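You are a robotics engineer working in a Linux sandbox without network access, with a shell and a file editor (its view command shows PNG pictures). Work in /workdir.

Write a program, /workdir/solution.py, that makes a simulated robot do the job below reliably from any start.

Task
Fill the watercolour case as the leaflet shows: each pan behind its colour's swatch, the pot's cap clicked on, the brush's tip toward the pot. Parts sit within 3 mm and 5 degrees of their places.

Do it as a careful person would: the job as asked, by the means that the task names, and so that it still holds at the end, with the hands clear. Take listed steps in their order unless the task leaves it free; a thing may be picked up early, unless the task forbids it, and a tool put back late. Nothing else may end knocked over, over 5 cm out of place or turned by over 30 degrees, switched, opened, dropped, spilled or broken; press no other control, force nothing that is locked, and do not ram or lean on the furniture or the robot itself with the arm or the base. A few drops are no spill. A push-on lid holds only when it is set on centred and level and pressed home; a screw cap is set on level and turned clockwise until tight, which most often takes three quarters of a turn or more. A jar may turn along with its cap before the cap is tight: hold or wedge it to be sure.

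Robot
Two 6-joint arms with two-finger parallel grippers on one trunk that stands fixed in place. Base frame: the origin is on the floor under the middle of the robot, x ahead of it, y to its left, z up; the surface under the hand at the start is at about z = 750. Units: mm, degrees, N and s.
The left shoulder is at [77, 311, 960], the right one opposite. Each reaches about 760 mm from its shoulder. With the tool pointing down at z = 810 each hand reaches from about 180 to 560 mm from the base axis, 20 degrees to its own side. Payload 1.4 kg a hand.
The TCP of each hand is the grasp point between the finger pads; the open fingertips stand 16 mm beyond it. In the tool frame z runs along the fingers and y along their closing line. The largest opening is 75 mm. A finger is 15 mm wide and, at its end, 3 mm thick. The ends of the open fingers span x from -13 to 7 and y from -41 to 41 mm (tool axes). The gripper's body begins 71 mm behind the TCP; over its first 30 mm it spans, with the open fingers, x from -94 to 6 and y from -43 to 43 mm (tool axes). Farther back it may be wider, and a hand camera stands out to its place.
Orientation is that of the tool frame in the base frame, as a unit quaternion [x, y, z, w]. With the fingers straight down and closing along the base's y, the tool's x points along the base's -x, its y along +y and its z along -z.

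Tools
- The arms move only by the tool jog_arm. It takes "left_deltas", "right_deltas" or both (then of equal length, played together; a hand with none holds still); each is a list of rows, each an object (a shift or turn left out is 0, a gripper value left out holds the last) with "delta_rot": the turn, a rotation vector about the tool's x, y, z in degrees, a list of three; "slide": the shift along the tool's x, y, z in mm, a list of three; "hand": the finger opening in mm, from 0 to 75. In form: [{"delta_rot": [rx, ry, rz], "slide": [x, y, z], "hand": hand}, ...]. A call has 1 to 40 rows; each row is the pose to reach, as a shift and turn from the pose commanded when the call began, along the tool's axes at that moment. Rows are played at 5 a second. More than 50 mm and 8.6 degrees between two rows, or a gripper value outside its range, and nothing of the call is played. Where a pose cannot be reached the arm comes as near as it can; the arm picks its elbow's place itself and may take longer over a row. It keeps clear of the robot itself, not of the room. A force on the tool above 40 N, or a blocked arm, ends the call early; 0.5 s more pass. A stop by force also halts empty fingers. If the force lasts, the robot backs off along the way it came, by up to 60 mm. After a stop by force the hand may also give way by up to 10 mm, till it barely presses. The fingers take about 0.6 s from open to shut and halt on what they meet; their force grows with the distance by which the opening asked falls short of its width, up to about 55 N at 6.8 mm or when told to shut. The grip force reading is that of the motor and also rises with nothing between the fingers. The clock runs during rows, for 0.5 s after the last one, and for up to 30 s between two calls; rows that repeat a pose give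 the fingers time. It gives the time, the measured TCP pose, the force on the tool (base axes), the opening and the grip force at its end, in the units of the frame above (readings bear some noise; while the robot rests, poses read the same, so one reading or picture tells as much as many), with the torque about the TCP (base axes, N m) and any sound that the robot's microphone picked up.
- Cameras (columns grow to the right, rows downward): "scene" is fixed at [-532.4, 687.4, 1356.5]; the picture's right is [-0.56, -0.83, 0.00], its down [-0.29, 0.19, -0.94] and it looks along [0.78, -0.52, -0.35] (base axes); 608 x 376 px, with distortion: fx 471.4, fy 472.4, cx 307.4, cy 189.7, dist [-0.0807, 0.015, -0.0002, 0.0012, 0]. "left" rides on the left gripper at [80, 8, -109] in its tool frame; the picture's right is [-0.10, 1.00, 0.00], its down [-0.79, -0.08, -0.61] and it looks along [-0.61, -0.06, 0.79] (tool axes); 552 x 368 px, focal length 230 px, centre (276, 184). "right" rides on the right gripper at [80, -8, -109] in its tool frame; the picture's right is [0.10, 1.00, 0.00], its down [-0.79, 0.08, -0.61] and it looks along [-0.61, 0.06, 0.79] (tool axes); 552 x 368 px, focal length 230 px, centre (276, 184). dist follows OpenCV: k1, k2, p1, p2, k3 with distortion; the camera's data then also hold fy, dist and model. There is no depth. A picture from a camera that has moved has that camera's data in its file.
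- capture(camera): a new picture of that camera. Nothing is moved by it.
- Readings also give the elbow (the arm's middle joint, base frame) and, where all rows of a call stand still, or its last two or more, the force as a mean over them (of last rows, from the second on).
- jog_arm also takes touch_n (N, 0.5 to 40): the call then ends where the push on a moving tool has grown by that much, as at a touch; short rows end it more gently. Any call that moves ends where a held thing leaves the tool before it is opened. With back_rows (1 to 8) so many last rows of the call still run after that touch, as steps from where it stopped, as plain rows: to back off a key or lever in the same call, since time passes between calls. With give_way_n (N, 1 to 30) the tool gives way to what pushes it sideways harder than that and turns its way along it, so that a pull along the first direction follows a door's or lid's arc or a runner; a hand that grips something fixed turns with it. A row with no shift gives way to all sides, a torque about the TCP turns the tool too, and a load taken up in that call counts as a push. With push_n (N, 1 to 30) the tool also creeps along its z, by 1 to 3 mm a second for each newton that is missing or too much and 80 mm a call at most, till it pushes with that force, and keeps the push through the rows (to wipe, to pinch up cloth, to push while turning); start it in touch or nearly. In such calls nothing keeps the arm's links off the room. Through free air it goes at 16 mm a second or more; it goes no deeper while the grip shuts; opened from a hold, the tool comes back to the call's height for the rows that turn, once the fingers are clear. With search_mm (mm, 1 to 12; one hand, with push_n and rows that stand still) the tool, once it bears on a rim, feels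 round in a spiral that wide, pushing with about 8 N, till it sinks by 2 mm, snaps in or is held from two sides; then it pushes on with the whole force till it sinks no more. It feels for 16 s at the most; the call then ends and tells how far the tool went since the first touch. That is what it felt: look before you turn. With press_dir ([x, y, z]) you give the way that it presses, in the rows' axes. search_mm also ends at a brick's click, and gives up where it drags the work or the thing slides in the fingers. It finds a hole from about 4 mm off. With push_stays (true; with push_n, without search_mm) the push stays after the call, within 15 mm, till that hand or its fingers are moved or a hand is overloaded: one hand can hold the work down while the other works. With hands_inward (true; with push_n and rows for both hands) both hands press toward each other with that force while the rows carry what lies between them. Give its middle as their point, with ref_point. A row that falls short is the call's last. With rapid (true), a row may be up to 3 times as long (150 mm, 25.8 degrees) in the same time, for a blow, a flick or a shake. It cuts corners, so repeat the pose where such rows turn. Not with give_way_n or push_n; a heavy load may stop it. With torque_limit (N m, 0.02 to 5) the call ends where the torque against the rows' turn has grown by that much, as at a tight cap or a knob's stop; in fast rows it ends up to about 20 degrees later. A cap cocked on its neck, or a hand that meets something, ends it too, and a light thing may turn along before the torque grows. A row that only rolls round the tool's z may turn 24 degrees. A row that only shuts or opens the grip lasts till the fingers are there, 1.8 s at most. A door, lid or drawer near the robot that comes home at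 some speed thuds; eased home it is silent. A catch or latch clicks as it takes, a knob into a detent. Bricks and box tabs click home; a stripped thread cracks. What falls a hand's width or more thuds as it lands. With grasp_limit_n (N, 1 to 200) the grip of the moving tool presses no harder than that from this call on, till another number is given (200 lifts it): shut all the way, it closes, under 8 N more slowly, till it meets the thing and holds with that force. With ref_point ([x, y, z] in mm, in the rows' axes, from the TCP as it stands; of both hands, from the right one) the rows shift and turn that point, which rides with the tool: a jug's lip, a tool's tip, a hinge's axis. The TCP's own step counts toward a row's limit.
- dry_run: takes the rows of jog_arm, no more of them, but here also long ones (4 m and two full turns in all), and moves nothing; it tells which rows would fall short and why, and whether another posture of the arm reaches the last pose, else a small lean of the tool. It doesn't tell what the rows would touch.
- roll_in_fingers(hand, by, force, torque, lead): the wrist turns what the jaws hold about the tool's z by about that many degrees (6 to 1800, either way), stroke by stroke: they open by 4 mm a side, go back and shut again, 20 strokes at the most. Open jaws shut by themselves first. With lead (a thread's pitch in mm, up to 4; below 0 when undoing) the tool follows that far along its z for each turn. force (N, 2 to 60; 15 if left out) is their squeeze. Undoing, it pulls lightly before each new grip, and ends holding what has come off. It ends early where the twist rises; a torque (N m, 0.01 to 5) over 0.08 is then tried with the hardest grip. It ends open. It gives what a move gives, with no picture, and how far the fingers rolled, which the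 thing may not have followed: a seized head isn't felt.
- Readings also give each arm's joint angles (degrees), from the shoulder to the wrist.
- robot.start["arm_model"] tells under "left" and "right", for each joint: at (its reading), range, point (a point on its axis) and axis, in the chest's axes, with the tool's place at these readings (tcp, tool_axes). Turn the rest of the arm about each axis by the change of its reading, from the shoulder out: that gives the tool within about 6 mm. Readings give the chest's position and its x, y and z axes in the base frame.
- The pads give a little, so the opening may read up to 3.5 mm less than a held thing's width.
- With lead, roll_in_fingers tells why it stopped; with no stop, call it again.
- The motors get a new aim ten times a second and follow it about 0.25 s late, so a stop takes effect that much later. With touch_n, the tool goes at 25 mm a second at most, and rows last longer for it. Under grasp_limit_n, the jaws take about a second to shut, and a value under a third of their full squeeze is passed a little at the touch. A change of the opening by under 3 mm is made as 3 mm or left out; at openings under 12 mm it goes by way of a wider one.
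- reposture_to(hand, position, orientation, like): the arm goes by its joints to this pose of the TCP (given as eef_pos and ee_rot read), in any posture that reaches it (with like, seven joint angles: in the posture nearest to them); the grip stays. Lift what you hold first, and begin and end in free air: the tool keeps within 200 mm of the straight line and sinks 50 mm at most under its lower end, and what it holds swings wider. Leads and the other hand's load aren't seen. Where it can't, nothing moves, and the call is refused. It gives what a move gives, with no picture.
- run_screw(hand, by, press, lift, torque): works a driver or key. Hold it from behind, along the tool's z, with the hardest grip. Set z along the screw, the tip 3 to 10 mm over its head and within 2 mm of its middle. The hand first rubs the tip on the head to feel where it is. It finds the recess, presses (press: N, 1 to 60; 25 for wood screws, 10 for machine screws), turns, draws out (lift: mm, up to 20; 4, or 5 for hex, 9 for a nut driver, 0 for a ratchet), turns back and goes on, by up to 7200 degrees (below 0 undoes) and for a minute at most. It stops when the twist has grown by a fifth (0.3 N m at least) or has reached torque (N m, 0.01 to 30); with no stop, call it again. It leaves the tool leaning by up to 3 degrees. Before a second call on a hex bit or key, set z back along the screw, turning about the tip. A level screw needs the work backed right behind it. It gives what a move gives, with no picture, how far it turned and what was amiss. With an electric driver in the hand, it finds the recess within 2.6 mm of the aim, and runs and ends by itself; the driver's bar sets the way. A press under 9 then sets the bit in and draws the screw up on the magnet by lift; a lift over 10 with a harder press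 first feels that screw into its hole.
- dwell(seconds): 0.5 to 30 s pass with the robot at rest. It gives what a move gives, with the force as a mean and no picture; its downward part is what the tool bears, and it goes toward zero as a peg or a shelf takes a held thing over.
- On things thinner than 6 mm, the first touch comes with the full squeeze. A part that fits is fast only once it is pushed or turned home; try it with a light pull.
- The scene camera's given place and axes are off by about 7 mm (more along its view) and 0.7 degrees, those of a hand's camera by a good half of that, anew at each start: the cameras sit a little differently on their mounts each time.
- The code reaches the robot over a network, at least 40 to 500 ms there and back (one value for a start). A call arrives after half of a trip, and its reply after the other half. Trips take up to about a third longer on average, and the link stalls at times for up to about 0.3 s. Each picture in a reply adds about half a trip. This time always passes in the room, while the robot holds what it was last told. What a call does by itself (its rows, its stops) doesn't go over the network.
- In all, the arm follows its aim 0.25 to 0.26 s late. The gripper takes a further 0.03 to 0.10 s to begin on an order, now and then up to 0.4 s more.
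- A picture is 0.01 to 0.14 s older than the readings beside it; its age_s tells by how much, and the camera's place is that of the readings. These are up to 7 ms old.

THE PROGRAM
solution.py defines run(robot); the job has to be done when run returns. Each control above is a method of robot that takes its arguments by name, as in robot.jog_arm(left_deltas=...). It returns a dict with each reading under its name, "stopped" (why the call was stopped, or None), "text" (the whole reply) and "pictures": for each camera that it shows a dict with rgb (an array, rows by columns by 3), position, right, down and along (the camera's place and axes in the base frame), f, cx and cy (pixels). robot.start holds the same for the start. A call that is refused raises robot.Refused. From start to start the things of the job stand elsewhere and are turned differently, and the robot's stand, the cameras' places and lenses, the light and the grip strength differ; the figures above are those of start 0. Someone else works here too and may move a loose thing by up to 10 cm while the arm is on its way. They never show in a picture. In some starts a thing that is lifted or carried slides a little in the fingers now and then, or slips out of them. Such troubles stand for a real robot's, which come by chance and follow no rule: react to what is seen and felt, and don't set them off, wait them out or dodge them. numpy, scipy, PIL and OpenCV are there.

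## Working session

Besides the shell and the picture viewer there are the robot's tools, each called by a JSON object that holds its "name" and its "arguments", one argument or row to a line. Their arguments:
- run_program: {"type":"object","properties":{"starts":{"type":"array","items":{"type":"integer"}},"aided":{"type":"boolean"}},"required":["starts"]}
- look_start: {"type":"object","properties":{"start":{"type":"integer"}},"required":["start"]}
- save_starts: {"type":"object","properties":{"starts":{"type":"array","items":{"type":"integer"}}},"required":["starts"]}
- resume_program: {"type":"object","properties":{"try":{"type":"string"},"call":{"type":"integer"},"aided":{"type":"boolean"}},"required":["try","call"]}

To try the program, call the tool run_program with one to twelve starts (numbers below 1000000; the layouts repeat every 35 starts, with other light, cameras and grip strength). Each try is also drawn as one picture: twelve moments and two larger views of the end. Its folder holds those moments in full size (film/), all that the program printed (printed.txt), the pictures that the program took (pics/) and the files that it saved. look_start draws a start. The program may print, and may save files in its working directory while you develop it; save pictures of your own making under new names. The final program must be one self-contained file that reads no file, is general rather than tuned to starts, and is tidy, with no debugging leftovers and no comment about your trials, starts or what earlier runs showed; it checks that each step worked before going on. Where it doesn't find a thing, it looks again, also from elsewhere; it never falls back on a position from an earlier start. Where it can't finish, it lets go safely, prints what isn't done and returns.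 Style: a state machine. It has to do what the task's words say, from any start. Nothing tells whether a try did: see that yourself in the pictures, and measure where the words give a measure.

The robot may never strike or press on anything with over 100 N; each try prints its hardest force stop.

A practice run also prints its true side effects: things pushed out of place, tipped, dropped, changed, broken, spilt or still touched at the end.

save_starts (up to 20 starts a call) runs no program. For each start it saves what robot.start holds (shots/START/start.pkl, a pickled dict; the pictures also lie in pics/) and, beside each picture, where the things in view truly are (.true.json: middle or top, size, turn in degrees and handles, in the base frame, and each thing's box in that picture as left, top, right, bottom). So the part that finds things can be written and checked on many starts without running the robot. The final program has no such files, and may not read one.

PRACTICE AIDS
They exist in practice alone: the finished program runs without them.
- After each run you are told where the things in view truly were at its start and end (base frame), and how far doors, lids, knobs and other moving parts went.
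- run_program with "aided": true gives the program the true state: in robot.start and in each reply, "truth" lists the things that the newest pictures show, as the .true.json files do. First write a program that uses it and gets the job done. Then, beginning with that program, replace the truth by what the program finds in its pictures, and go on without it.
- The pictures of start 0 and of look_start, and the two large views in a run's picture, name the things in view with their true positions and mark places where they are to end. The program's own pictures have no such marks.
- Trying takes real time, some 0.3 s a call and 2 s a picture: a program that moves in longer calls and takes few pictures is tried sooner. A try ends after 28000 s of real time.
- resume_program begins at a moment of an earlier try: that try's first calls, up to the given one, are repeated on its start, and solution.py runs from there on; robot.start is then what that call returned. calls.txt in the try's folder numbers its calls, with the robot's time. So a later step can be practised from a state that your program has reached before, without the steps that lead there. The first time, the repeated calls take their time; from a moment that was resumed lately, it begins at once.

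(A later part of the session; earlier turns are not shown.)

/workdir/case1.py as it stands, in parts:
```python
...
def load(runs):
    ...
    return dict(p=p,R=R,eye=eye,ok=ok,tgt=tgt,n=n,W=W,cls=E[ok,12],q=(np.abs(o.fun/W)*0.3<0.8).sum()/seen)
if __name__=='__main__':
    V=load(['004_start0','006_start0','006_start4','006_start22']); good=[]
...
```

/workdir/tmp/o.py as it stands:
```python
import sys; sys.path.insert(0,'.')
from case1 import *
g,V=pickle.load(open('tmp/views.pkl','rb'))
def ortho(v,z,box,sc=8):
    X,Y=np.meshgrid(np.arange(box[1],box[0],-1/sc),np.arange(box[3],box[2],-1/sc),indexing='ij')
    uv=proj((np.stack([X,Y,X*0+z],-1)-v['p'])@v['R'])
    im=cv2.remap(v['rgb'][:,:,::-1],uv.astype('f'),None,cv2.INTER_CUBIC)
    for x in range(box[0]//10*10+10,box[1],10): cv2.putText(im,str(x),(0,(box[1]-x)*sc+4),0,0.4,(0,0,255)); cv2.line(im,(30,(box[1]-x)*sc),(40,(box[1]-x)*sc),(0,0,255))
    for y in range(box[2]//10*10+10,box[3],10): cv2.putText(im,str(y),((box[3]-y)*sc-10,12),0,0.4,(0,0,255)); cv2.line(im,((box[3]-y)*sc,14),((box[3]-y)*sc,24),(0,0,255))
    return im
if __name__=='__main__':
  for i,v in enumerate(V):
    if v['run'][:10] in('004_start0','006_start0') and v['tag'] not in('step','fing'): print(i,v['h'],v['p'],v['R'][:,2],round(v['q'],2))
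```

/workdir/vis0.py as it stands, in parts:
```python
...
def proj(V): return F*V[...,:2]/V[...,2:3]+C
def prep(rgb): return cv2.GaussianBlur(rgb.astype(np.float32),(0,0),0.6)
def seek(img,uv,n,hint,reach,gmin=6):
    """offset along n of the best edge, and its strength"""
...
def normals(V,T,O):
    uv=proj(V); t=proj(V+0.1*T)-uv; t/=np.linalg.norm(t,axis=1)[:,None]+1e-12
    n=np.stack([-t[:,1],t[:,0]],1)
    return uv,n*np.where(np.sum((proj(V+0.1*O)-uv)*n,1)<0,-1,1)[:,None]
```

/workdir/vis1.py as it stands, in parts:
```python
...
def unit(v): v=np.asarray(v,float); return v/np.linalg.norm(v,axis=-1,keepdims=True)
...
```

View /workdir/start0/pics/000_scene.png

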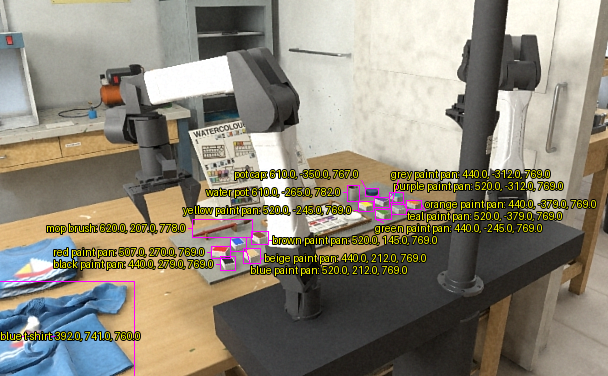

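```bash
cd /workdir && OMP_NUM_THREADS=1 python tmp/o.py; python -c "
import json
for c in ['scene']:
    d=json.load(open('shots/0/pics/000_%s.true.json'%c))
    for k,v in d.items():
        if k!='things': print(k,v)
    for t in d['things']: print(t)
"
```

```text
0 left [-219.02  264.36  293.88] [ 0.7  -0.06 -0.71] 0.87
1 left [-130.88  118.42  248.01] [ 0.8  -0.06 -0.6 ] 0.93
2 left [-126.74  116.46  154.44] [ 0.81 -0.06 -0.59] 0.89
3 left [-142.05  114.27  183.97] [ 0.63 -0.05 -0.77] 0.9
4 left [-89.95 145.33 154.71] [ 0.8  -0.06 -0.59] 0.82
5 left [-32.09 210.91 223.98] [-0.12 -0.75 -0.65] 0.91
6 left [-33.65 211.76 164.12] [-0.12 -0.75 -0.65] 0.9
7 right [-198.56 -109.08  297.14] [ 0.6   0.07 -0.8 ] 0.9
8 right [-113.26 -232.19  230.07] [-0.06  0.95 -0.3 ] 0.9
9 right [-113.25 -232.29  229.99] [-0.06  0.95 -0.3 ] 0.92
10 right [-137.7   -91.74  211.84] [ 0.73  0.07 -0.68] 0.97
11 right [-97.05 -90.87 171.72] [ 0.73  0.07 -0.68] 0.94
12 right [-73.94 -90.74 151.75] [ 0.83  0.07 -0.56] 0.87
17 left [-93.71 201.81 219.23] [ 0.24 -0.62 -0.75] 0.88
18 left [-174.31  211.18  162.84] [ 0.41 -0.78 -0.48] 0.82
19 left [-202.65   47.48  136.71] [ 0.85  0.36 -0.38] 0.88
20 left [-234.35  -73.97  156.37] [ 0.86  0.24 -0.45] 0.86
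21 left [-192.34  104.35  192.73] [ 0.81  0.13 -0.57] 0.87
22 left [-147.09   51.6   181.18] [ 0.74  0.33 -0.58] 0.94
23 left [-241.02  135.83  131.77] [ 0.9  -0.04 -0.43] 0.78
24 left [-224.74  191.51  201.  ] [ 0.81  0.03 -0.58] 0.83
25 left [-169.15  -19.01  186.63] [ 0.58  0.46 -0.68] 0.94
26 left [-178.35  115.44  181.54] [ 0.7  -0.58 -0.42] 0.83
27 left [-209.82  265.13  160.13] [ 0.72 -0.59 -0.37] 0.78
28 left [-190.82  143.26  128.21] [ 0.88 -0.15 -0.45] 0.73
29 left [-132.17   80.33  141.03] [ 0.76 -0.43 -0.49] 0.89
30 left [-217.93   53.79  209.3 ] [ 0.74  0.29 -0.61] 0.88
31 left [-221.74  177.77  152.36] [ 0.93 -0.09 -0.36] 0.76
32 left [-185.13   95.53  212.49] [ 0.72 -0.05 -0.69] 0.87
33 left [-213.64  -35.84  166.82] [ 0.89  0.17 -0.43] 0.87
57 right [-93.72 -92.16 165.49] [ 0.54  0.59 -0.61] 0.84
58 right [-161.56 -109.01  168.72] [ 0.46  0.62 -0.64] 0.69
59 right [-136.36 -126.24  174.63] [ 0.27  0.72 -0.64] 0.94
60 right [-114.77 -164.63  144.08] [ 0.57  0.64 -0.51] 0.82
61 right [-142.11  -64.19  197.55] [ 0.52  0.4  -0.76] 0.93
62 right [-209.95  -91.24  205.15] [ 0.69  0.48 -0.54] 0.85
63 right [-194.14  -99.99  175.48] [ 0.7  -0.01 -0.71] 0.88
64 right [ -71.86 -139.48  184.08] [ 0.08  0.87 -0.5 ] 0.88
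65 right [-163.48   49.23  188.16] [ 0.86 -0.09 -0.51] 0.94
66 right [-212.71 -246.06  202.91] [ 0.63  0.59 -0.51] 0.87
67 right [-232.61   16.47  174.54] [ 0.91  0.05 -0.41] 0.91
68 right [-142.91 -139.62  163.03] [ 0.79  0.5  -0.35] 0.85
69 right [ -65.87 -137.91  201.09] [ 0.54  0.67 -0.52] 0.93
70 right [-58.92 -97.25 148.66] [ 0.44  0.82 -0.38] 0.92
71 right [-202.94  -70.09  148.12] [ 0.53  0.77 -0.35] 0.9
72 right [-169.01   61.77  185.79] [ 0.55 -0.32 -0.78] 0.85
73 right [-133.86 -109.66  175.97] [ 0.73  0.23 -0.64] 0.91
time_s 0.0
{'name': 'yellow paint pan', 'centre': [520.0, -245.0, 769.0], 'size': [27.0, 40.0, 18.0], 'yaw': -93.0, 'tilt': 0, 'foot_top_z': [760.0, 778.0], 'box': [358, 201, 373, 211]}
{'name': 'beige paint pan', 'centre': [440.0, 212.0, 769.0], 'size': [27.0, 40.0, 18.0], 'yaw': -89.0, 'tilt': 0, 'foot_top_z': [760.0, 778.0], 'box': [243, 248, 260, 263]}
{'name': 'orange paint pan', 'centre': [440.0, -379.0, 769.0], 'size': [27.0, 40.0, 18.0], 'yaw': -87.0, 'tilt': 0, 'foot_top_z': [760.0, 778.0], 'box': [406, 200, 421, 209]}
{'name': 'red paint pan', 'centre': [507.0, 270.0, 769.0], 'size': [27.0, 40.0, 18.0], 'yaw': 134.0, 'tilt': 0, 'foot_top_z': [760.0, 778.0], 'box': [211, 246, 230, 258]}
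{'name': 'pink paint pan', 'centre': [422.0, 150.0, 769.0], 'size': [27.0, 40.0, 18.0], 'yaw': 41.0, 'tilt': 0, 'foot_top_z': [760.0, 778.0]}
{'name': 'purple paint pan', 'centre': [520.0, -312.0, 769.0], 'size': [27.0, 40.0, 18.0], 'yaw': -82.0, 'tilt': 0, 'foot_top_z': [760.0, 778.0], 'box': [374, 197, 389, 207]}
{'name': 'blue paint pan', 'centre': [520.0, 212.0, 769.0], 'size': [27.0, 40.0, 18.0], 'yaw': -94.0, 'tilt': 0, 'foot_top_z': [760.0, 778.0], 'box': [230, 237, 246, 251]}
{'name': 'teal paint pan', 'centre': [520.0, -379.0, 769.0], 'size': [27.0, 40.0, 18.0], 'yaw': -92.0, 'tilt': 0, 'foot_top_z': [760.0, 778.0], 'box': [389, 192, 403, 202]}
{'name': 'green paint pan', 'centre': [440.0, -245.0, 769.0], 'size': [27.0, 40.0, 18.0], 'yaw': -88.0, 'tilt': 0, 'foot_top_z': [760.0, 778.0], 'box': [375, 209, 391, 219]}
{'name': 'brown paint pan', 'centre': [520.0, 145.0, 769.0], 'size': [27.0, 40.0, 18.0], 'yaw': -84.0, 'tilt': 0, 'foot_top_z': [760.0, 778.0], 'box': [251, 231, 268, 244]}
{'name': 'grey paint pan', 'centre': [440.0, -312.0, 769.0], 'size': [27.0, 40.0, 18.0], 'yaw': -98.0, 'tilt': 0, 'foot_top_z': [760.0, 778.0], 'box': [391, 204, 406, 214]}
{'name': 'black paint pan', 'centre': [440.0, 279.0, 769.0], 'size': [27.0, 40.0, 18.0], 'yaw': -99.0, 'tilt': 0, 'foot_top_z': [760.0, 778.0], 'box': [220, 256, 235, 270]}
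{'name': 'water pot', 'centre': [610.0, -265.0, 782.0], 'size': [40.0, 40.0, 43.0], 'yaw': -90.0, 'tilt': 0, 'foot_top_z': [760.0, 803.0], 'box': [347, 185, 359, 201]}
{'name': 'mop brush', 'centre': [620.0, 207.0, 778.0], 'size': [13.0, 13.0, 187.0], 'yaw': 54.0, 'tilt': 90, 'foot_top_z': [772.0, 785.0], 'box': [192, 219, 252, 237]}
{'name': 'pot cap', 'centre': [610.0, -350.0, 767.0], 'size': [43.0, 43.0, 14.0], 'yaw': -90.0, 'tilt': 0, 'foot_top_z': [760.0, 774.0], 'box': [365, 188, 378, 196]}
{'name': 'blue t-shirt', 'centre': [392.0, 741.0, 760.0], 'corners': [[215.0, 580.0, 752.0], [505.0, 529.0, 754.0], [502.0, 917.0, 775.0], [192.0, 892.0, 752.0]], 'top_z': 795.0, 'own_corners': [[192.0, 892.0, 752.0], [215.0, 580.0, 752.0], [505.0, 529.0, 754.0], [489.0, 914.0, 751.0]], 'lies_open': 0.56, 'neck': [500.0, 741.0, 752.0], 'box': [-3, 281, 134, 386]}
```

```bash
cd /workdir && cat > tmp/v1.py <<'E'
from o import *
ims=[]
for i in (12,11,70,57):
    ims.append(cv2.resize(V[i]['rgb'][:,:,::-1],None,fx=1.6,fy=1.6,interpolation=cv2.INTER_CUBIC))
cv2.imwrite('tmp/a.png',np.vstack([np.hstack(ims[:2]),np.hstack(ims[2:])]))
E
OMP_NUM_THREADS=1 python tmp/v1.py
```

```text
(no output)
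```

View /workdir/tmp/a.png

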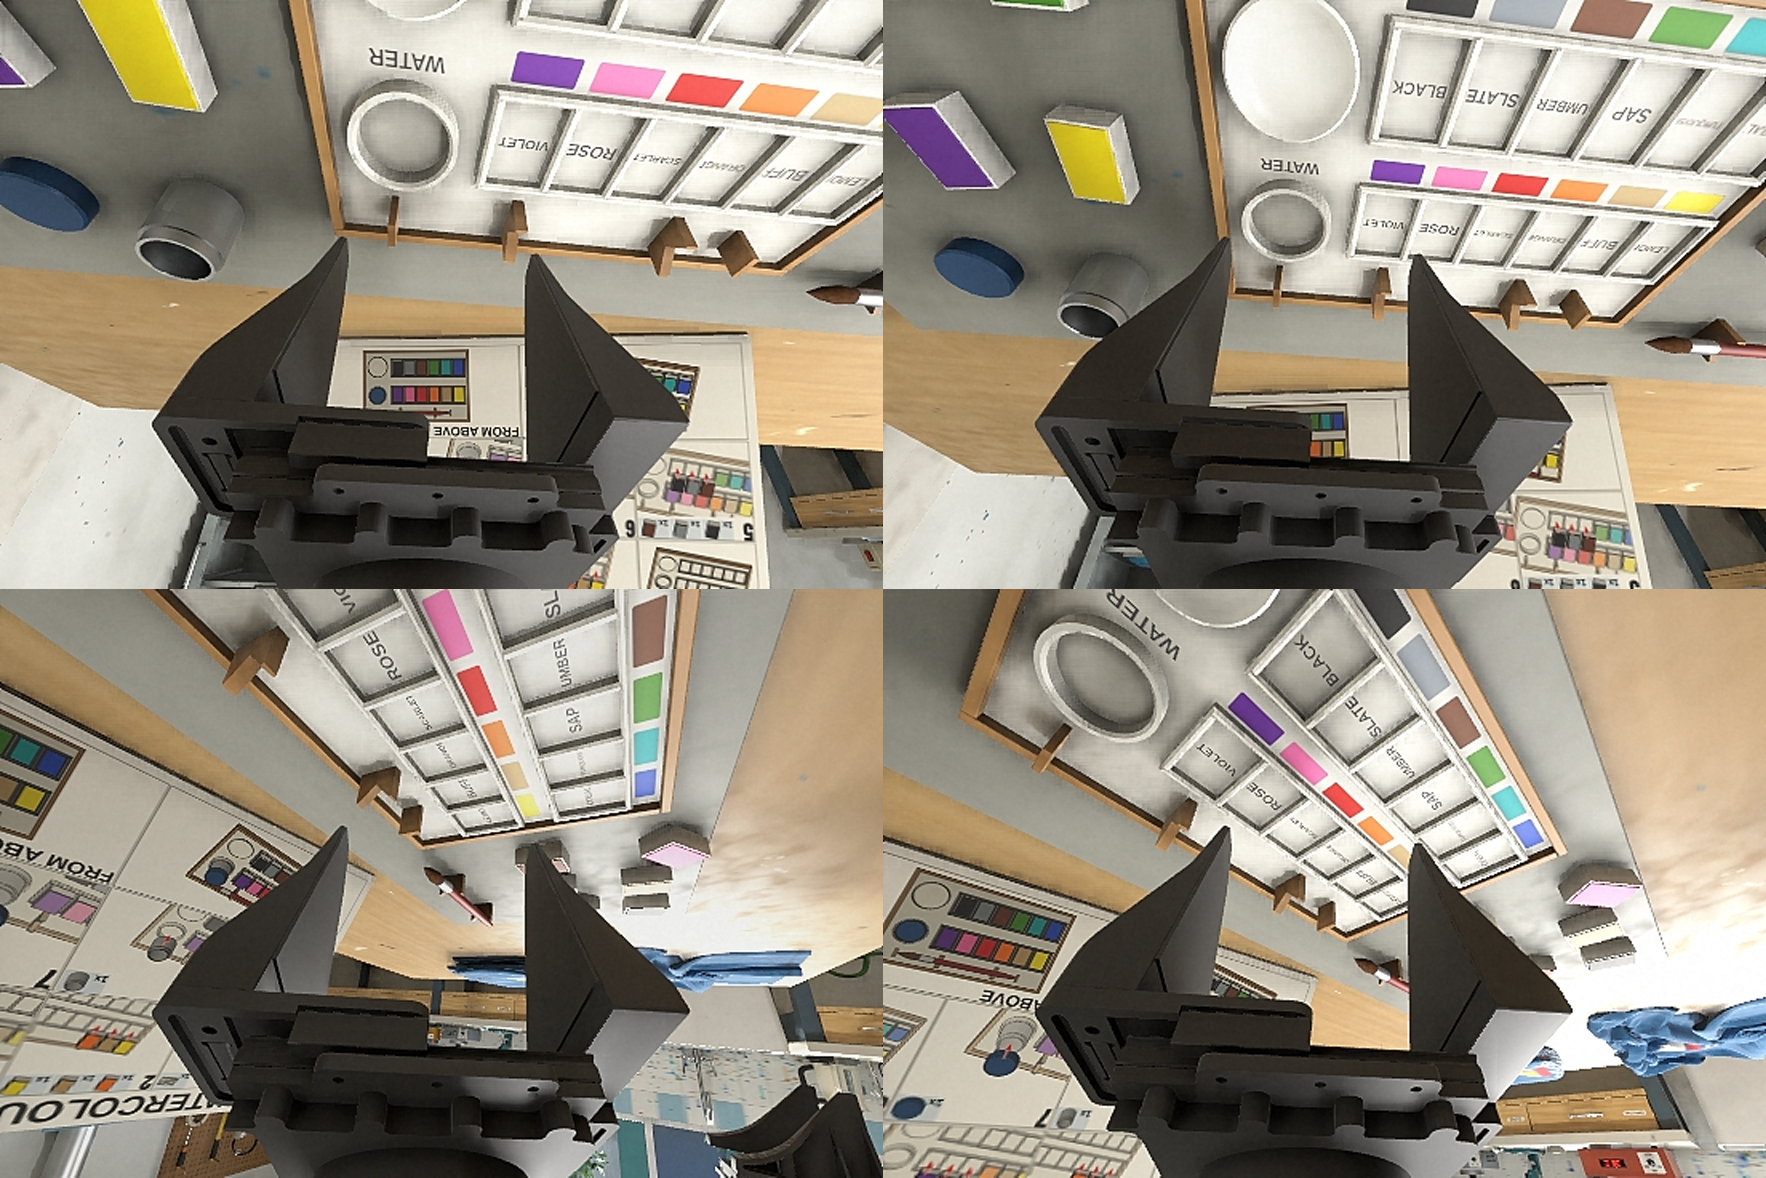

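```bash
cd /workdir && cat > tmp/ov.py <<'E'
from o import *
def circ(c,r,z,n=48):
    a=np.linspace(0,2*np.pi,n+1); return np.c_[c[0]+r*np.cos(a),c[1]+r*np.sin(a),a*0+z]
def panel(v,centre,curves,size=110,sc=5,dots=True):
    c=proj((np.array(centre,float)-v['p'])@v['R']); x0,y0=(c-size/2).astype(int)
    M=np.array([[sc,0,-(x0-0.5)*sc-0.5],[0,sc,-(y0-0.5)*sc-0.5]],float)
    im=cv2.warpAffine(v['rgb'][:,:,::-1],M,(size*sc,size*sc),flags=cv2.INTER_CUBIC)
    for P in curves:
        uv=proj((np.array(P,float)-v['p'])@v['R'])@M[:,:2].T+M[:,2]
        if dots:
            for q in uv: cv2.circle(im,tuple(np.round(q*4).astype(int)),4,(0,0,255),-1,cv2.LINE_AA,2)
        else: cv2.polylines(im,[np.round(uv*4).astype(np.int32)],False,(0,0,255),1,cv2.LINE_AA,2)
    return im
def grid(ims,nc,out='tmp/a.png'):
    while len(ims)%nc: ims.append(ims[0]*0)
    cv2.imwrite(out,np.vstack([np.hstack(ims[i:i+nc]) for i in range(0,len(ims),nc)]))
E
cat > tmp/v2.py <<'E'
from ov import *
pc=(90,-215); cc=(90,-300); rc=(27,-102)
cur=[circ(pc,20,-8.6),circ(pc,18,34.4),circ(cc,21.5,5.4),circ(rc,21,10),circ(rc,25,10)]
grid([panel(V[i],[90,-215,15],cur,90,6) for i in (12,11,68)]+[panel(V[i],[27,-102,5],cur,110,5)[:540,:540] for i in (12,57,69)],3)
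E
OMP_NUM_THREADS=1 python tmp/v2.py
```

```text
(no output)
```

View /workdir/tmp/a.png

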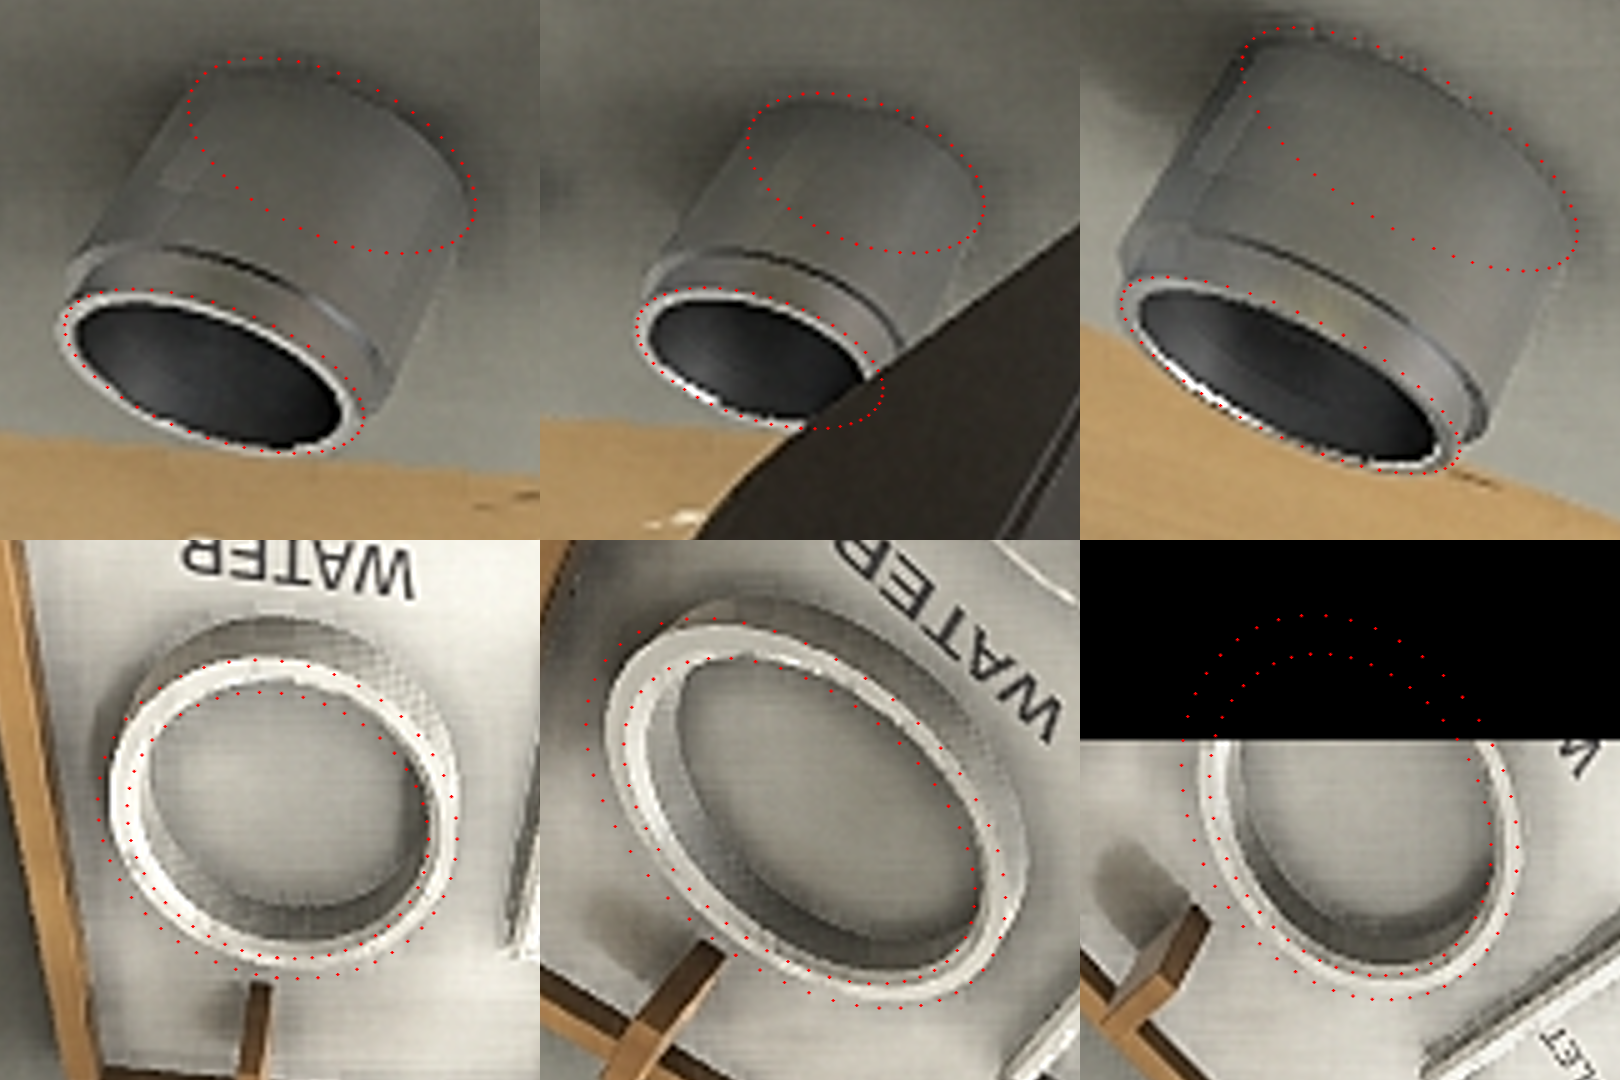

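```bash
cd /workdir && cat > tmp/v3.py <<'E'
from ov import *
def fitcirc(x0,views,hint,side=None,free=(0,1,2,3),reaches=(4,3,2,1.5),gmin=8):
    x=np.array(x0,float); a=np.linspace(0,2*np.pi,48,endpoint=False); O=np.c_[np.cos(a),np.sin(a),a*0]; T=np.c_[-O[:,1],O[:,0],a*0]
    for r in reaches:
        obs=[]
        for v in views:
            P=x[:3]+x[3]*O; Vc=(P-v['p'])@v['R']
            if (Vc[:,2]<30).any() or np.linalg.norm(Vc[0])>260: continue
            uv,n=normals(Vc,T@v['R'],O@v['R']); iu=np.clip(np.round(uv).astype(int),0,[551,367])
            ok=(uv[:,0]>4)&(uv[:,0]<547)&(uv[:,1]>4)&(uv[:,1]<363)&(v['mask'][iu[:,1],iu[:,0]]==0)
            if side: ok&=side*(O@unit((v['p']-x[:3])*[1,1,0]))>0.2
            off,st=seek(v.setdefault('img',prep(v['rgb'])),uv,n,np.tile(unit(hint),(48,1)),r,gmin); ok&=st>0
            obs.append((v,ok,(uv+n*off[:,None])[ok],n[ok]))
        def f(y):
            z=x.copy(); z[list(free)]=y
            return np.concatenate([np.sum((proj((z[:3]+z[3]*O[ok]-v['p'])@v['R'])-t)*n,1) for v,ok,t,n in obs])/0.3
        o=least_squares(f,x[list(free)],loss='cauchy'); x[list(free)]=o.x
    print(x,len(o.fun),np.median(abs(o.fun))*.3); return x
vs=[v for v in V if v['tag']!='step']
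v0=[v for v in vs if v['run'].endswith('start0')]
print('ring outer top, near side'); fitcirc([25.5,-101,10,24.3],vs,[-1,-1,-1],1)
print('ring outer top, all'); fitcirc([25.5,-101,10,24.3],vs,[-1,-1,-1])
print('ring inner top'); fitcirc([25.5,-101,10,21],vs,[1,1,1])
print('ring inner top near'); fitcirc([25.5,-101,10,21],vs,[1,1,1],1)
print('ring outer bottom'); fitcirc([25.5,-101,0,24.3],vs,[1,1,1],1)
print('ring inner bottom'); fitcirc([25.5,-101,0,20.5],vs,[-1,-1,-1],-1)
print('pot opening'); fitcirc([90,-215,34.4,16.3],v0,[1,1,1])
print('pot rim'); fitcirc([90,-215,34.4,18],v0,[-1,-1,-1])
print('cap top far'); fitcirc([90,-300,5.4,21.5],v0,[1,0.7,0.2],-1)
print('cap bottom near'); fitcirc([90,-300,-8.6,21.5],v0,[1,0.7,0.2],1)
grid([panel(V[i],[71,y,10],[],sz,sc)[:540,:540] for i,y,sz,sc in ((12,-41,68,8),(12,49,68,8),(70,-41,68,8),(70,60,68,8),(57,-41,68,8),(69,-41,68,8))],3)
E
OMP_NUM_THREADS=1 python tmp/v3.py
```

```text
ring outer top, near side
[  25.88 -101.22    9.97   24.17] 376 0.13565483566750797
ring outer top, all
[  25.75 -101.24   10.03   24.09] 824 0.13900398027056052
ring inner top
[  25.55 -101.19    8.68   20.21] 883 0.14752666163152006
ring inner top near
[  25.29 -101.11    8.96   20.22] 395 0.1889273938540452
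ring outer bottom
[  24.77 -101.81   -0.17   22.83] 280 0.19278982381936402
ring inner bottom
[  27.48 -100.75    0.19   18.44] 294 0.16196813974547966
pot opening
[  89.43 -215.36   35.36   15.86] 58 0.10811870494272863
pot rim
[  92.43 -217.52   33.43   18.36] 53 0.21004028803902944
cap top farTraceback (most recent call last):
  File "/workdir/tmp/v3.py", line 29, in <module>
    print('cap top far'); fitcirc([90,-300,5.4,21.5],v0,[1,0.7,0.2],-1)
                          ~~~~~~~^^^^^^^^^^^^^^^^^^^^^^^^^^^^^^^^^^^^^^
  File "/workdir/tmp/v3.py", line 17, in fitcirc
    o=least_squares(f,x[list(free)],loss='cauchy'); x[list(free)]=o.x
    return func(*args, **kwargs)
    vector_fun = VectorFunction(
        fun_wrapped,
    ...<6 lines>...
        workers=workers
    )
    self._update_fun()
    ~~~~~~~~~~~~~~~~^^
    self.f = self.fun_wrapped(xp_copy(self.x))
             ~~~~~~~~~~~~~~~~^^^^^^^^^^^^^^^^^
    return np.atleast_1d(self.fun(x))
                         ~~~~~~~~^^^
    return self.f(x, *self.args, **self.kwargs)
           ~~~~~~^^^^^^^^^^^^^^^^^^^^^^^^^^^^^^
  File "/workdir/tmp/v3.py", line 16, in f
    return np.concatenate([np.sum((proj((z[:3]+z[3]*O[ok]-v['p'])@v['R'])-t)*n,1) for v,ok,t,n in obs])/0.3
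           ~~~~~~~~~~~~~~^^^^^^^^^^^^^^^^^^^^^^^^^^^^^^^^^^^^^^^^^^^^^^^^^^^^^^^^^^^^^^^^^^^^^^^^^^^^^^
ValueError: need at least one array to concatenate
```

View /workdir/tmp/a.png

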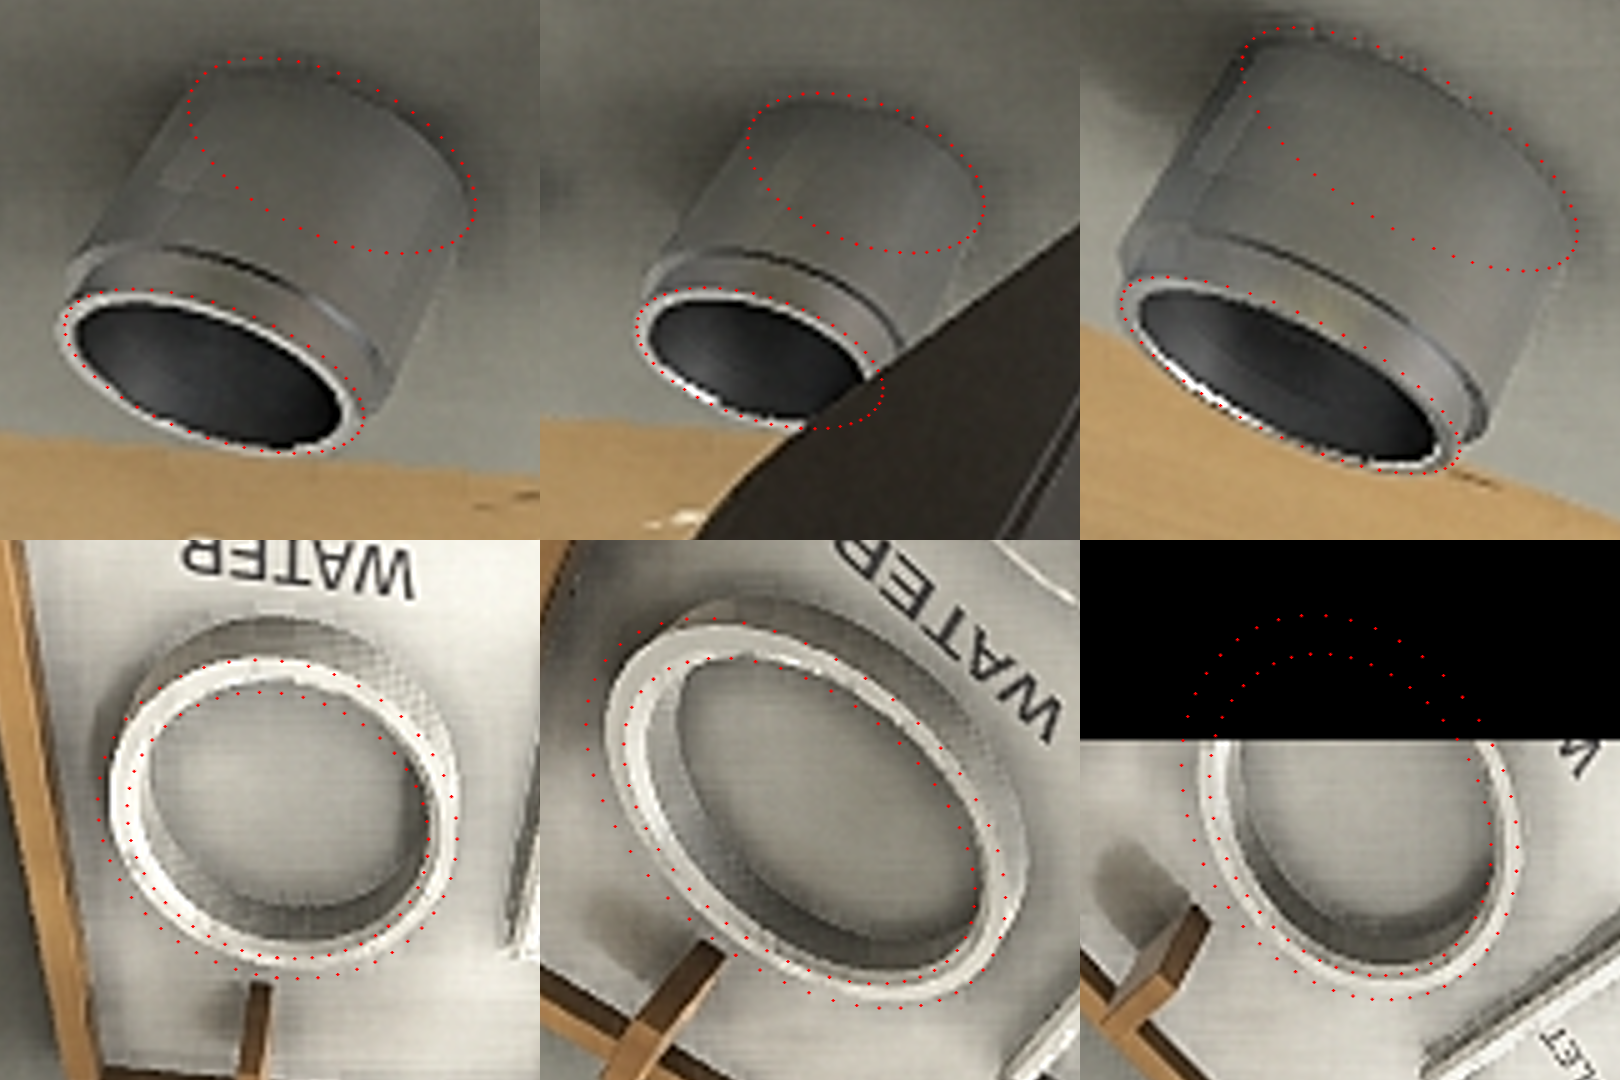

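```bash
cd /workdir && cat > tmp/v4.py <<'E'
from ov import *
def plane(v,o,ux,uy,xr,yr,sc=12):
    A,B=np.meshgrid(np.arange(xr[0],xr[1],1/sc),np.arange(yr[1],yr[0],-1/sc))
    P=np.array(o,float)+A[...,None]*np.array(ux)+B[...,None]*np.array(uy)
    im=cv2.remap(v['rgb'][:,:,::-1],proj((P-v['p'])@v['R']).astype('f'),None,cv2.INTER_CUBIC)
    for a in range(xr[0]//5*5+5,xr[1],5):
        for b in range(yr[0]//5*5+5,yr[1],5): cv2.circle(im,(int((a-xr[0])*sc),int((yr[1]-b)*sc)),1,(0,0,255),-1)
        if a%10==0: cv2.putText(im,str(a),(int((a-xr[0])*sc)-10,12),0,0.4,(0,0,255))
    for b in range(yr[0]//10*10+10,yr[1],10): cv2.putText(im,str(b),(0,int((yr[1]-b)*sc)+4),0,0.4,(0,0,255))
    return im
if __name__=='__main__':
  ims=[]
  for y,yy in ((-41,1),(49,1),(89,1)):
    for i in (70,57,6,18):
        s=np.sign(V[i]['p'][1]-y)
        ims.append(plane(V[i],[0,y+2*s,0],[1,0,0],[0,0,1],(53,90),(-4,28),11))
  grid(ims,4)
  grid([plane(V[i],[0,0,9.4],[0,-1,0],[1,0,0],(-360,-150),(80,120),7) for i in (4,2,3,1,70)],1,'tmp/b.png')
E
OMP_NUM_THREADS=1 python tmp/v4.py
```

```text
(no output)
```

View /workdir/tmp/a.png

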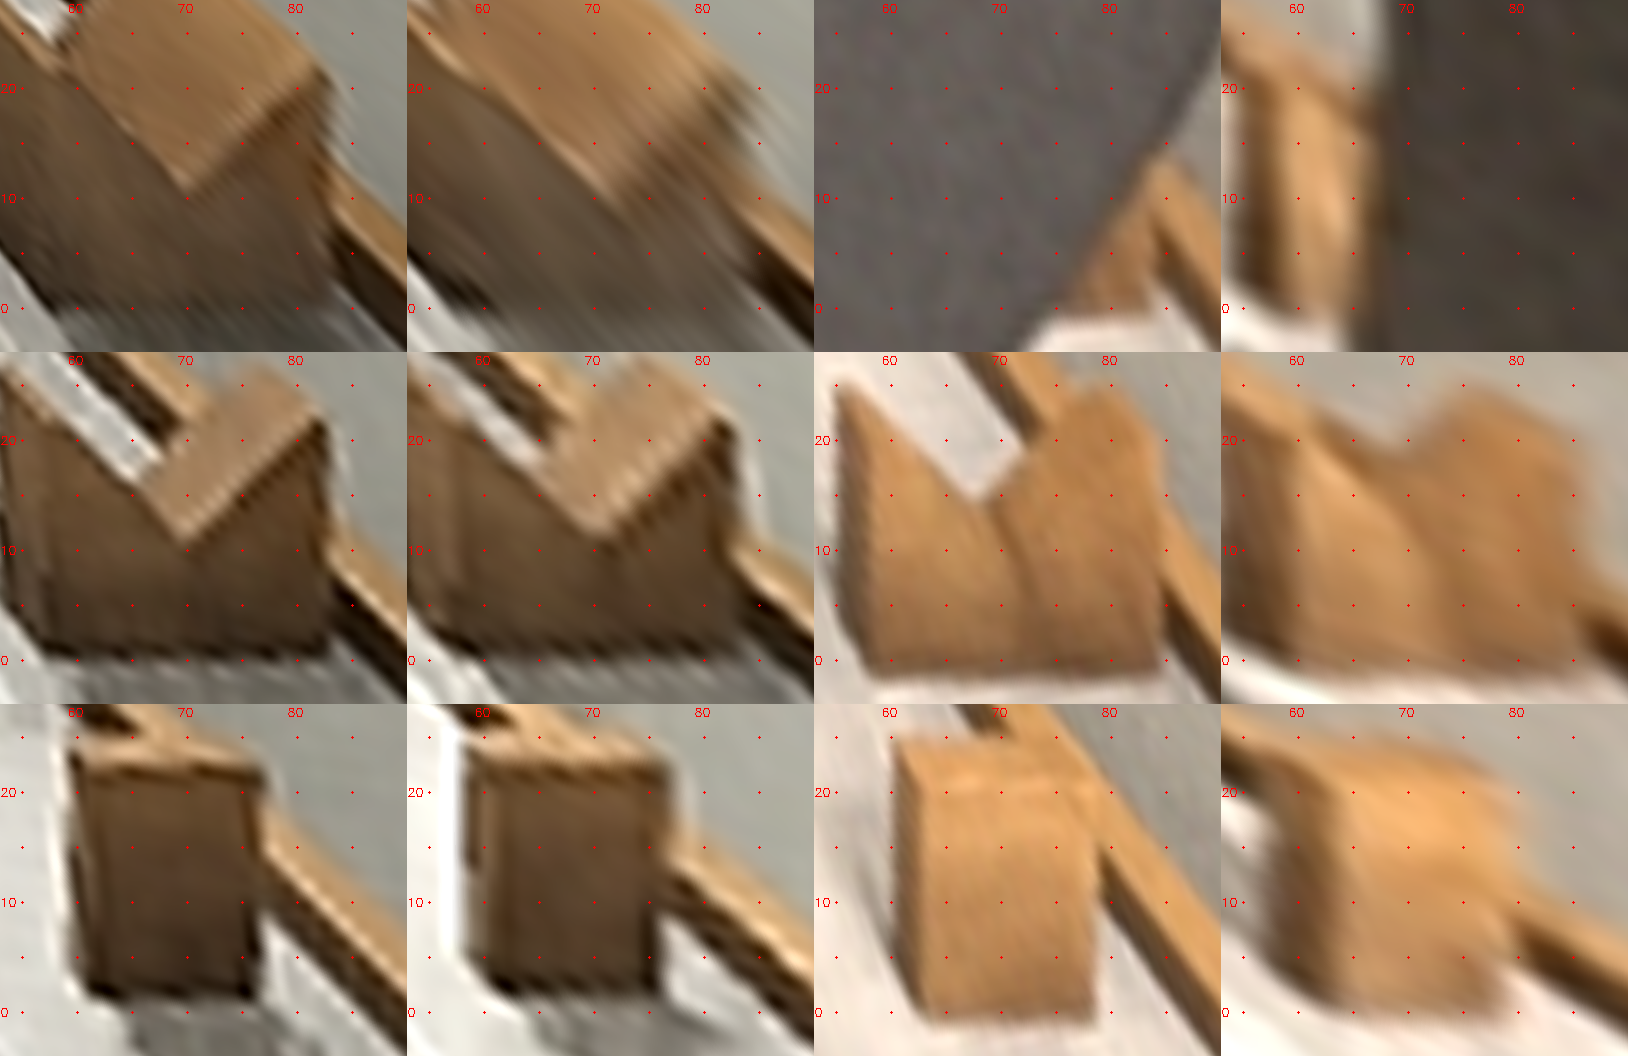

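View /workdir/tmp/b.png

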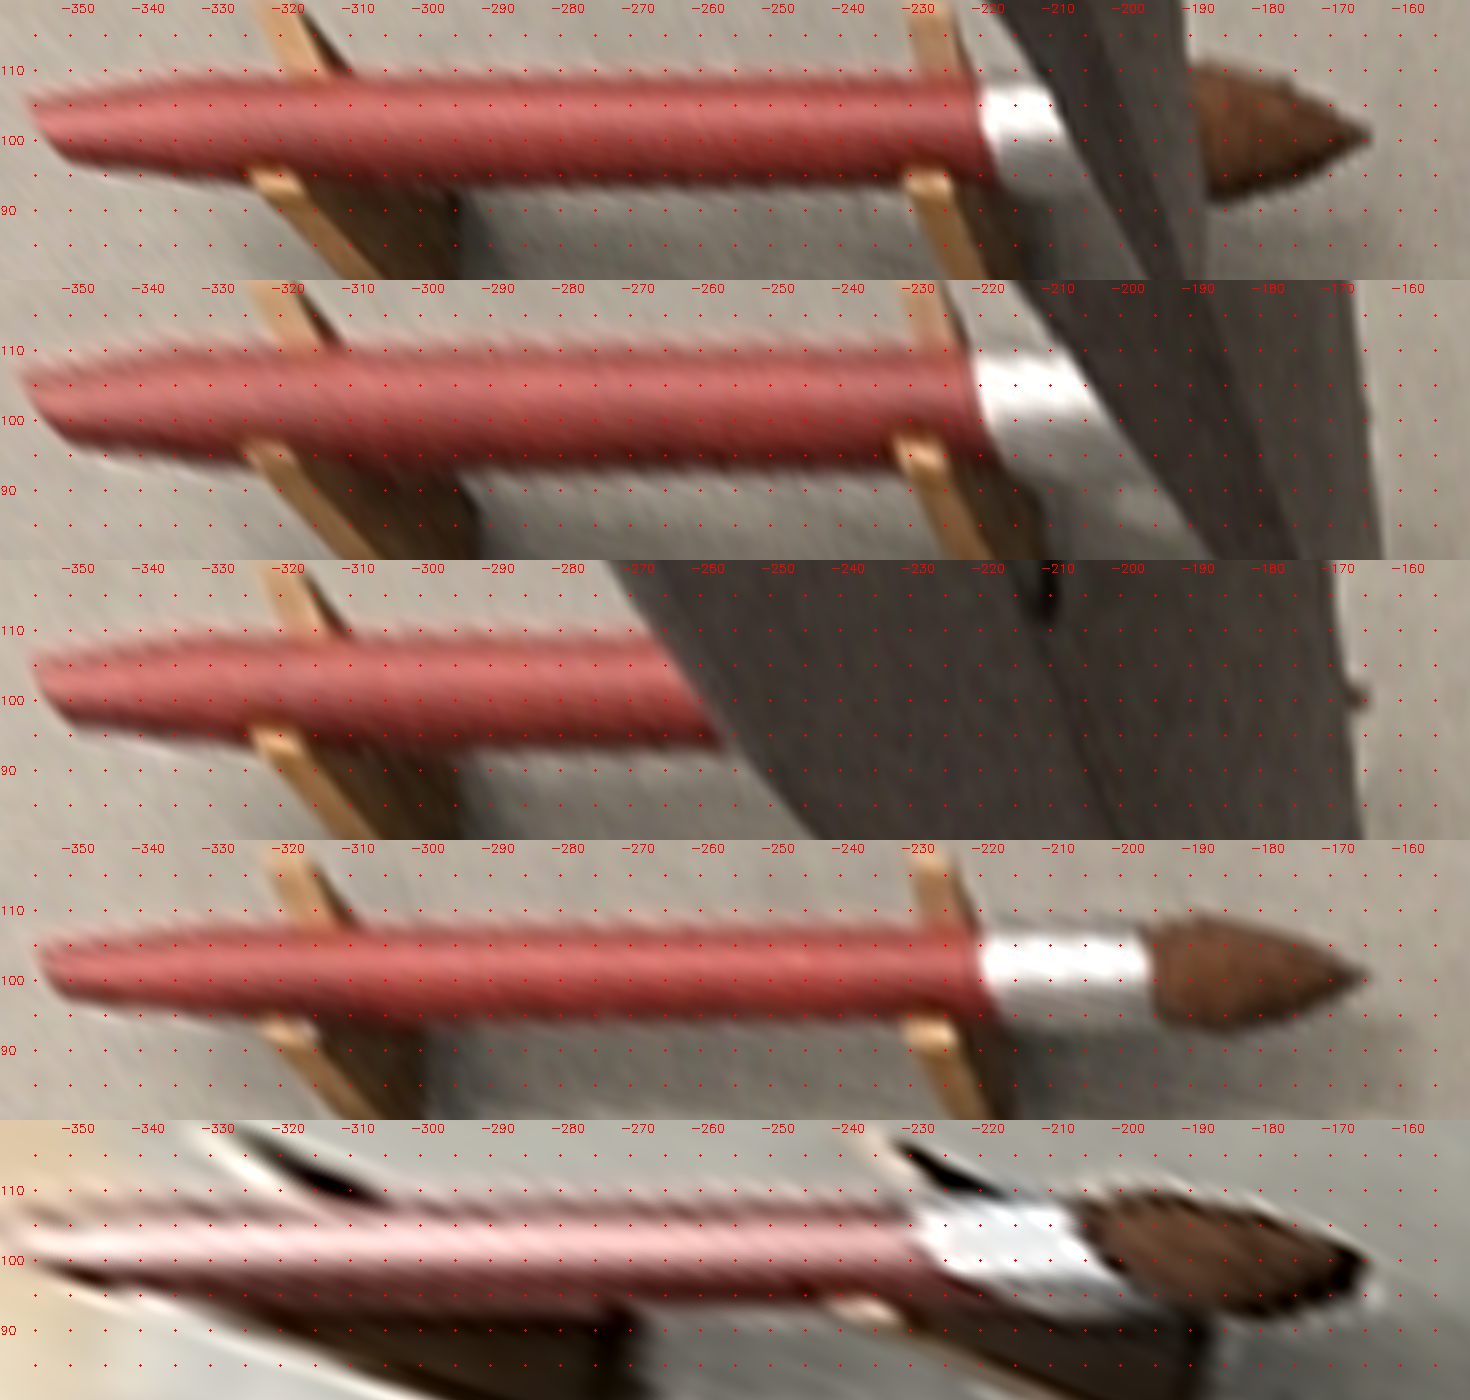

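```bash
cd /workdir && df -h . | tail -1; du -sh runs shots; python - <<'E'
import pickle,json,glob,numpy as np,cv2
from kin import *
np.set_printoptions(precision=3,suppress=True,linewidth=200)
d=pickle.load(open('runs/006_start0/exp.pkl','rb'))
for h in('left','right'): print(h,d['start']['arm_model'][h]['range'],d['start']['arm_model'][h]['axis'])
print([k for k in d['start']])
s=d['shots'][8]; print({k:v for k,v in s['pic'].items() if k!='rgb'}); print(s['last']['text'])
o=[]
for s in d['shots'][:40]:
    h=s['cam']; p=s['pic']; R=Rot.from_quat(s['last'][h+'_ee_rot']).as_matrix(); o.append(np.r_[R.T@(np.array(p['position'])-s['last'][h+'_eef_pos']),R.T@p['along']])
print(np.std(o,0),np.mean(o,0))
fs=set();names=set()
for i in range(40):
    st=pickle.load(open(f'shots/{i}/start.pkl','rb'))
    for h in('left','right'):
        p=st['pictures'][h]; fs.add((p['f'],p['cx'],p['cy'],p['rgb'].shape,'dist' in p))
    for c in('scene','left','right'):
        for t in json.load(open(f'shots/{i}/pics/000_{c}.true.json'))['things']: names.add(t['name'])
print(fs,names)
fl=sorted(glob.glob('runs/006_start0/pics/*.png')); print(fl[:6]); 
for f in fl[:8]: print(f,[i for i,s in enumerate(d['shots']) if cv2.imread(f).shape==s['pic']['rgb'].shape and (cv2.imread(f)[:,:,::-1]==s['pic']['rgb']).all()])
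E
head -5 runs/006_start0/calls.txt | cut -c1-200
```

```text
/dev/vda        252G  2.0G   80G   3% /
309M	runs
111M	shots
left [[-148.0, 173.0], [-88.0, 118.0], [0.0, 0.0], [2.0, 175.0], [-88.0, 88.0], [2.0, 178.0], [-118.0, 118.0]] [[0.0, 0.0, -1.0], [-0.5645, 0.8254, 0.0], [0.0, 0.0, 0.0], [-0.5645, 0.8254, 0.0], [-0.5645, 0.8254, 0.0], [0.8254, 0.5645, 0.0034], [0.001, -0.0076, 1.0]]
right [[-148.0, 173.0], [-88.0, 118.0], [0.0, 0.0], [2.0, 175.0], [-88.0, 88.0], [2.0, 178.0], [-118.0, 118.0]] [[0.0, 0.0, 1.0], [0.537, 0.8436, 0.0], [0.0, 0.0, 0.0], [0.537, 0.8436, 0.0], [0.537, 0.8436, 0.0], [-0.8436, 0.537, -0.0049], [0.0002, -0.0089, -1.0]]
['stopped', 'text', 'clock', 'left_eef_pos', 'left_ee_rot', 'left_force', 'left_ft_torque', 'left_grip_width', 'left_gripper_force', 'left_joint angles', 'left_elbow', 'right_eef_pos', 'right_ee_rot', 'right_force', 'right_ft_torque', 'right_grip_width', 'right_gripper_force', 'right_joint angles', 'right_elbow', 'chest position', 'chest axes', 'truth', 'pictures', 'arm_model']
{'position': array([321.3, -14.7, 904.3]), 'right': array([-0.369,  0.926,  0.076]), 'down': array([0.375, 0.073, 0.924]), 'along': array([ 0.851,  0.369, -0.374]), 'f': 229.9, 'cx': 276.0, 'cy': 184.0, 'age_s': 0.025}
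clock: 21.1
left_eef_pos: [434.6, 36.5, 851.0]
left_ee_rot: [-0.218, 0.94, 0.072, 0.253]
left_force: [-2.1, 2.3, 0.1]
left_mean force: [-2.33, 2.68, -0.05]
left_ft_torque: [-0.01, 0.03, 0.0]
left_grip_width: 74.8
left_gripper_force: 0.1
left_joint angles: [40.7, 39.1, 0.0, 82.1, 47.3, 118.4, 63.9]
left_elbow: [201.8, 178.1, 1165.0]
right_eef_pos: [265.1, -460.3, 1021.5]
right_ee_rot: [0.002, 1.0, -0.004, 0.0]
right_force: [0.4, 0.4, 0.0]
right_mean force: [0.17, -0.22, -0.11]
right_ft_torque: [0.01, 0.0, 0.01]
right_grip_width: 75.1
right_gripper_force: 0.0
right_joint angles: [-32.5, 5.6, 0.0, 89.2, 84.9, 90.4, -32.3]
right_elbow: [99.0, -325.1, 1223.0]
left joints allow a turn about the tool's z of: [190.0, -50.0]
chest position: [-0.0, -0.1, 960.2]
chest axes: [[1.0, 0.0, 0.0], [0.0, 1.0, 0.0], [0.0, 0.0, 1.0]]
[0.502 0.477 0.267 0.001 0.001 0.001] [  79.808    6.574 -108.497   -0.609   -0.06     0.791]
{(229.9, 276.0, 184.0, (368, 552, 3), False)} {'red paint pan', 'orange paint pan', 'yellow paint pan', 'water pot', 'blue t-shirt', 'teal paint pan', 'purple sea sketch', 'green paint pan', 'pot cap', 'grey paint pan', 'black paint pan', 'blue paint pan', 'purple paint pan', 'brown paint pan', 'pink paint pan', 'watercolour case', 'beige paint pan', 'mop brush'}
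['runs/006_start0/pics/000_left.png', 'runs/006_start0/pics/000_right.png', 'runs/006_start0/pics/000_scene.png', 'runs/006_start0/pics/002_left.png', 'runs/006_start0/pics/005_left.png', 'runs/006_start0/pics/007_left.png']
runs/006_start0/pics/000_left.png []
runs/006_start0/pics/000_right.png []
runs/006_start0/pics/000_scene.png []
runs/006_start0/pics/002_left.png [0]
runs/006_start0/pics/005_left.png [1]
runs/006_start0/pics/007_left.png [2]
runs/006_start0/pics/009_left.png [3]
runs/006_start0/pics/012_left.png [4]
1 3.8 s jog_arm
2 3.8 s capture
3 5.6 s jog_arm
4 5.7 s capture
5 7.5 s jog_arm
```

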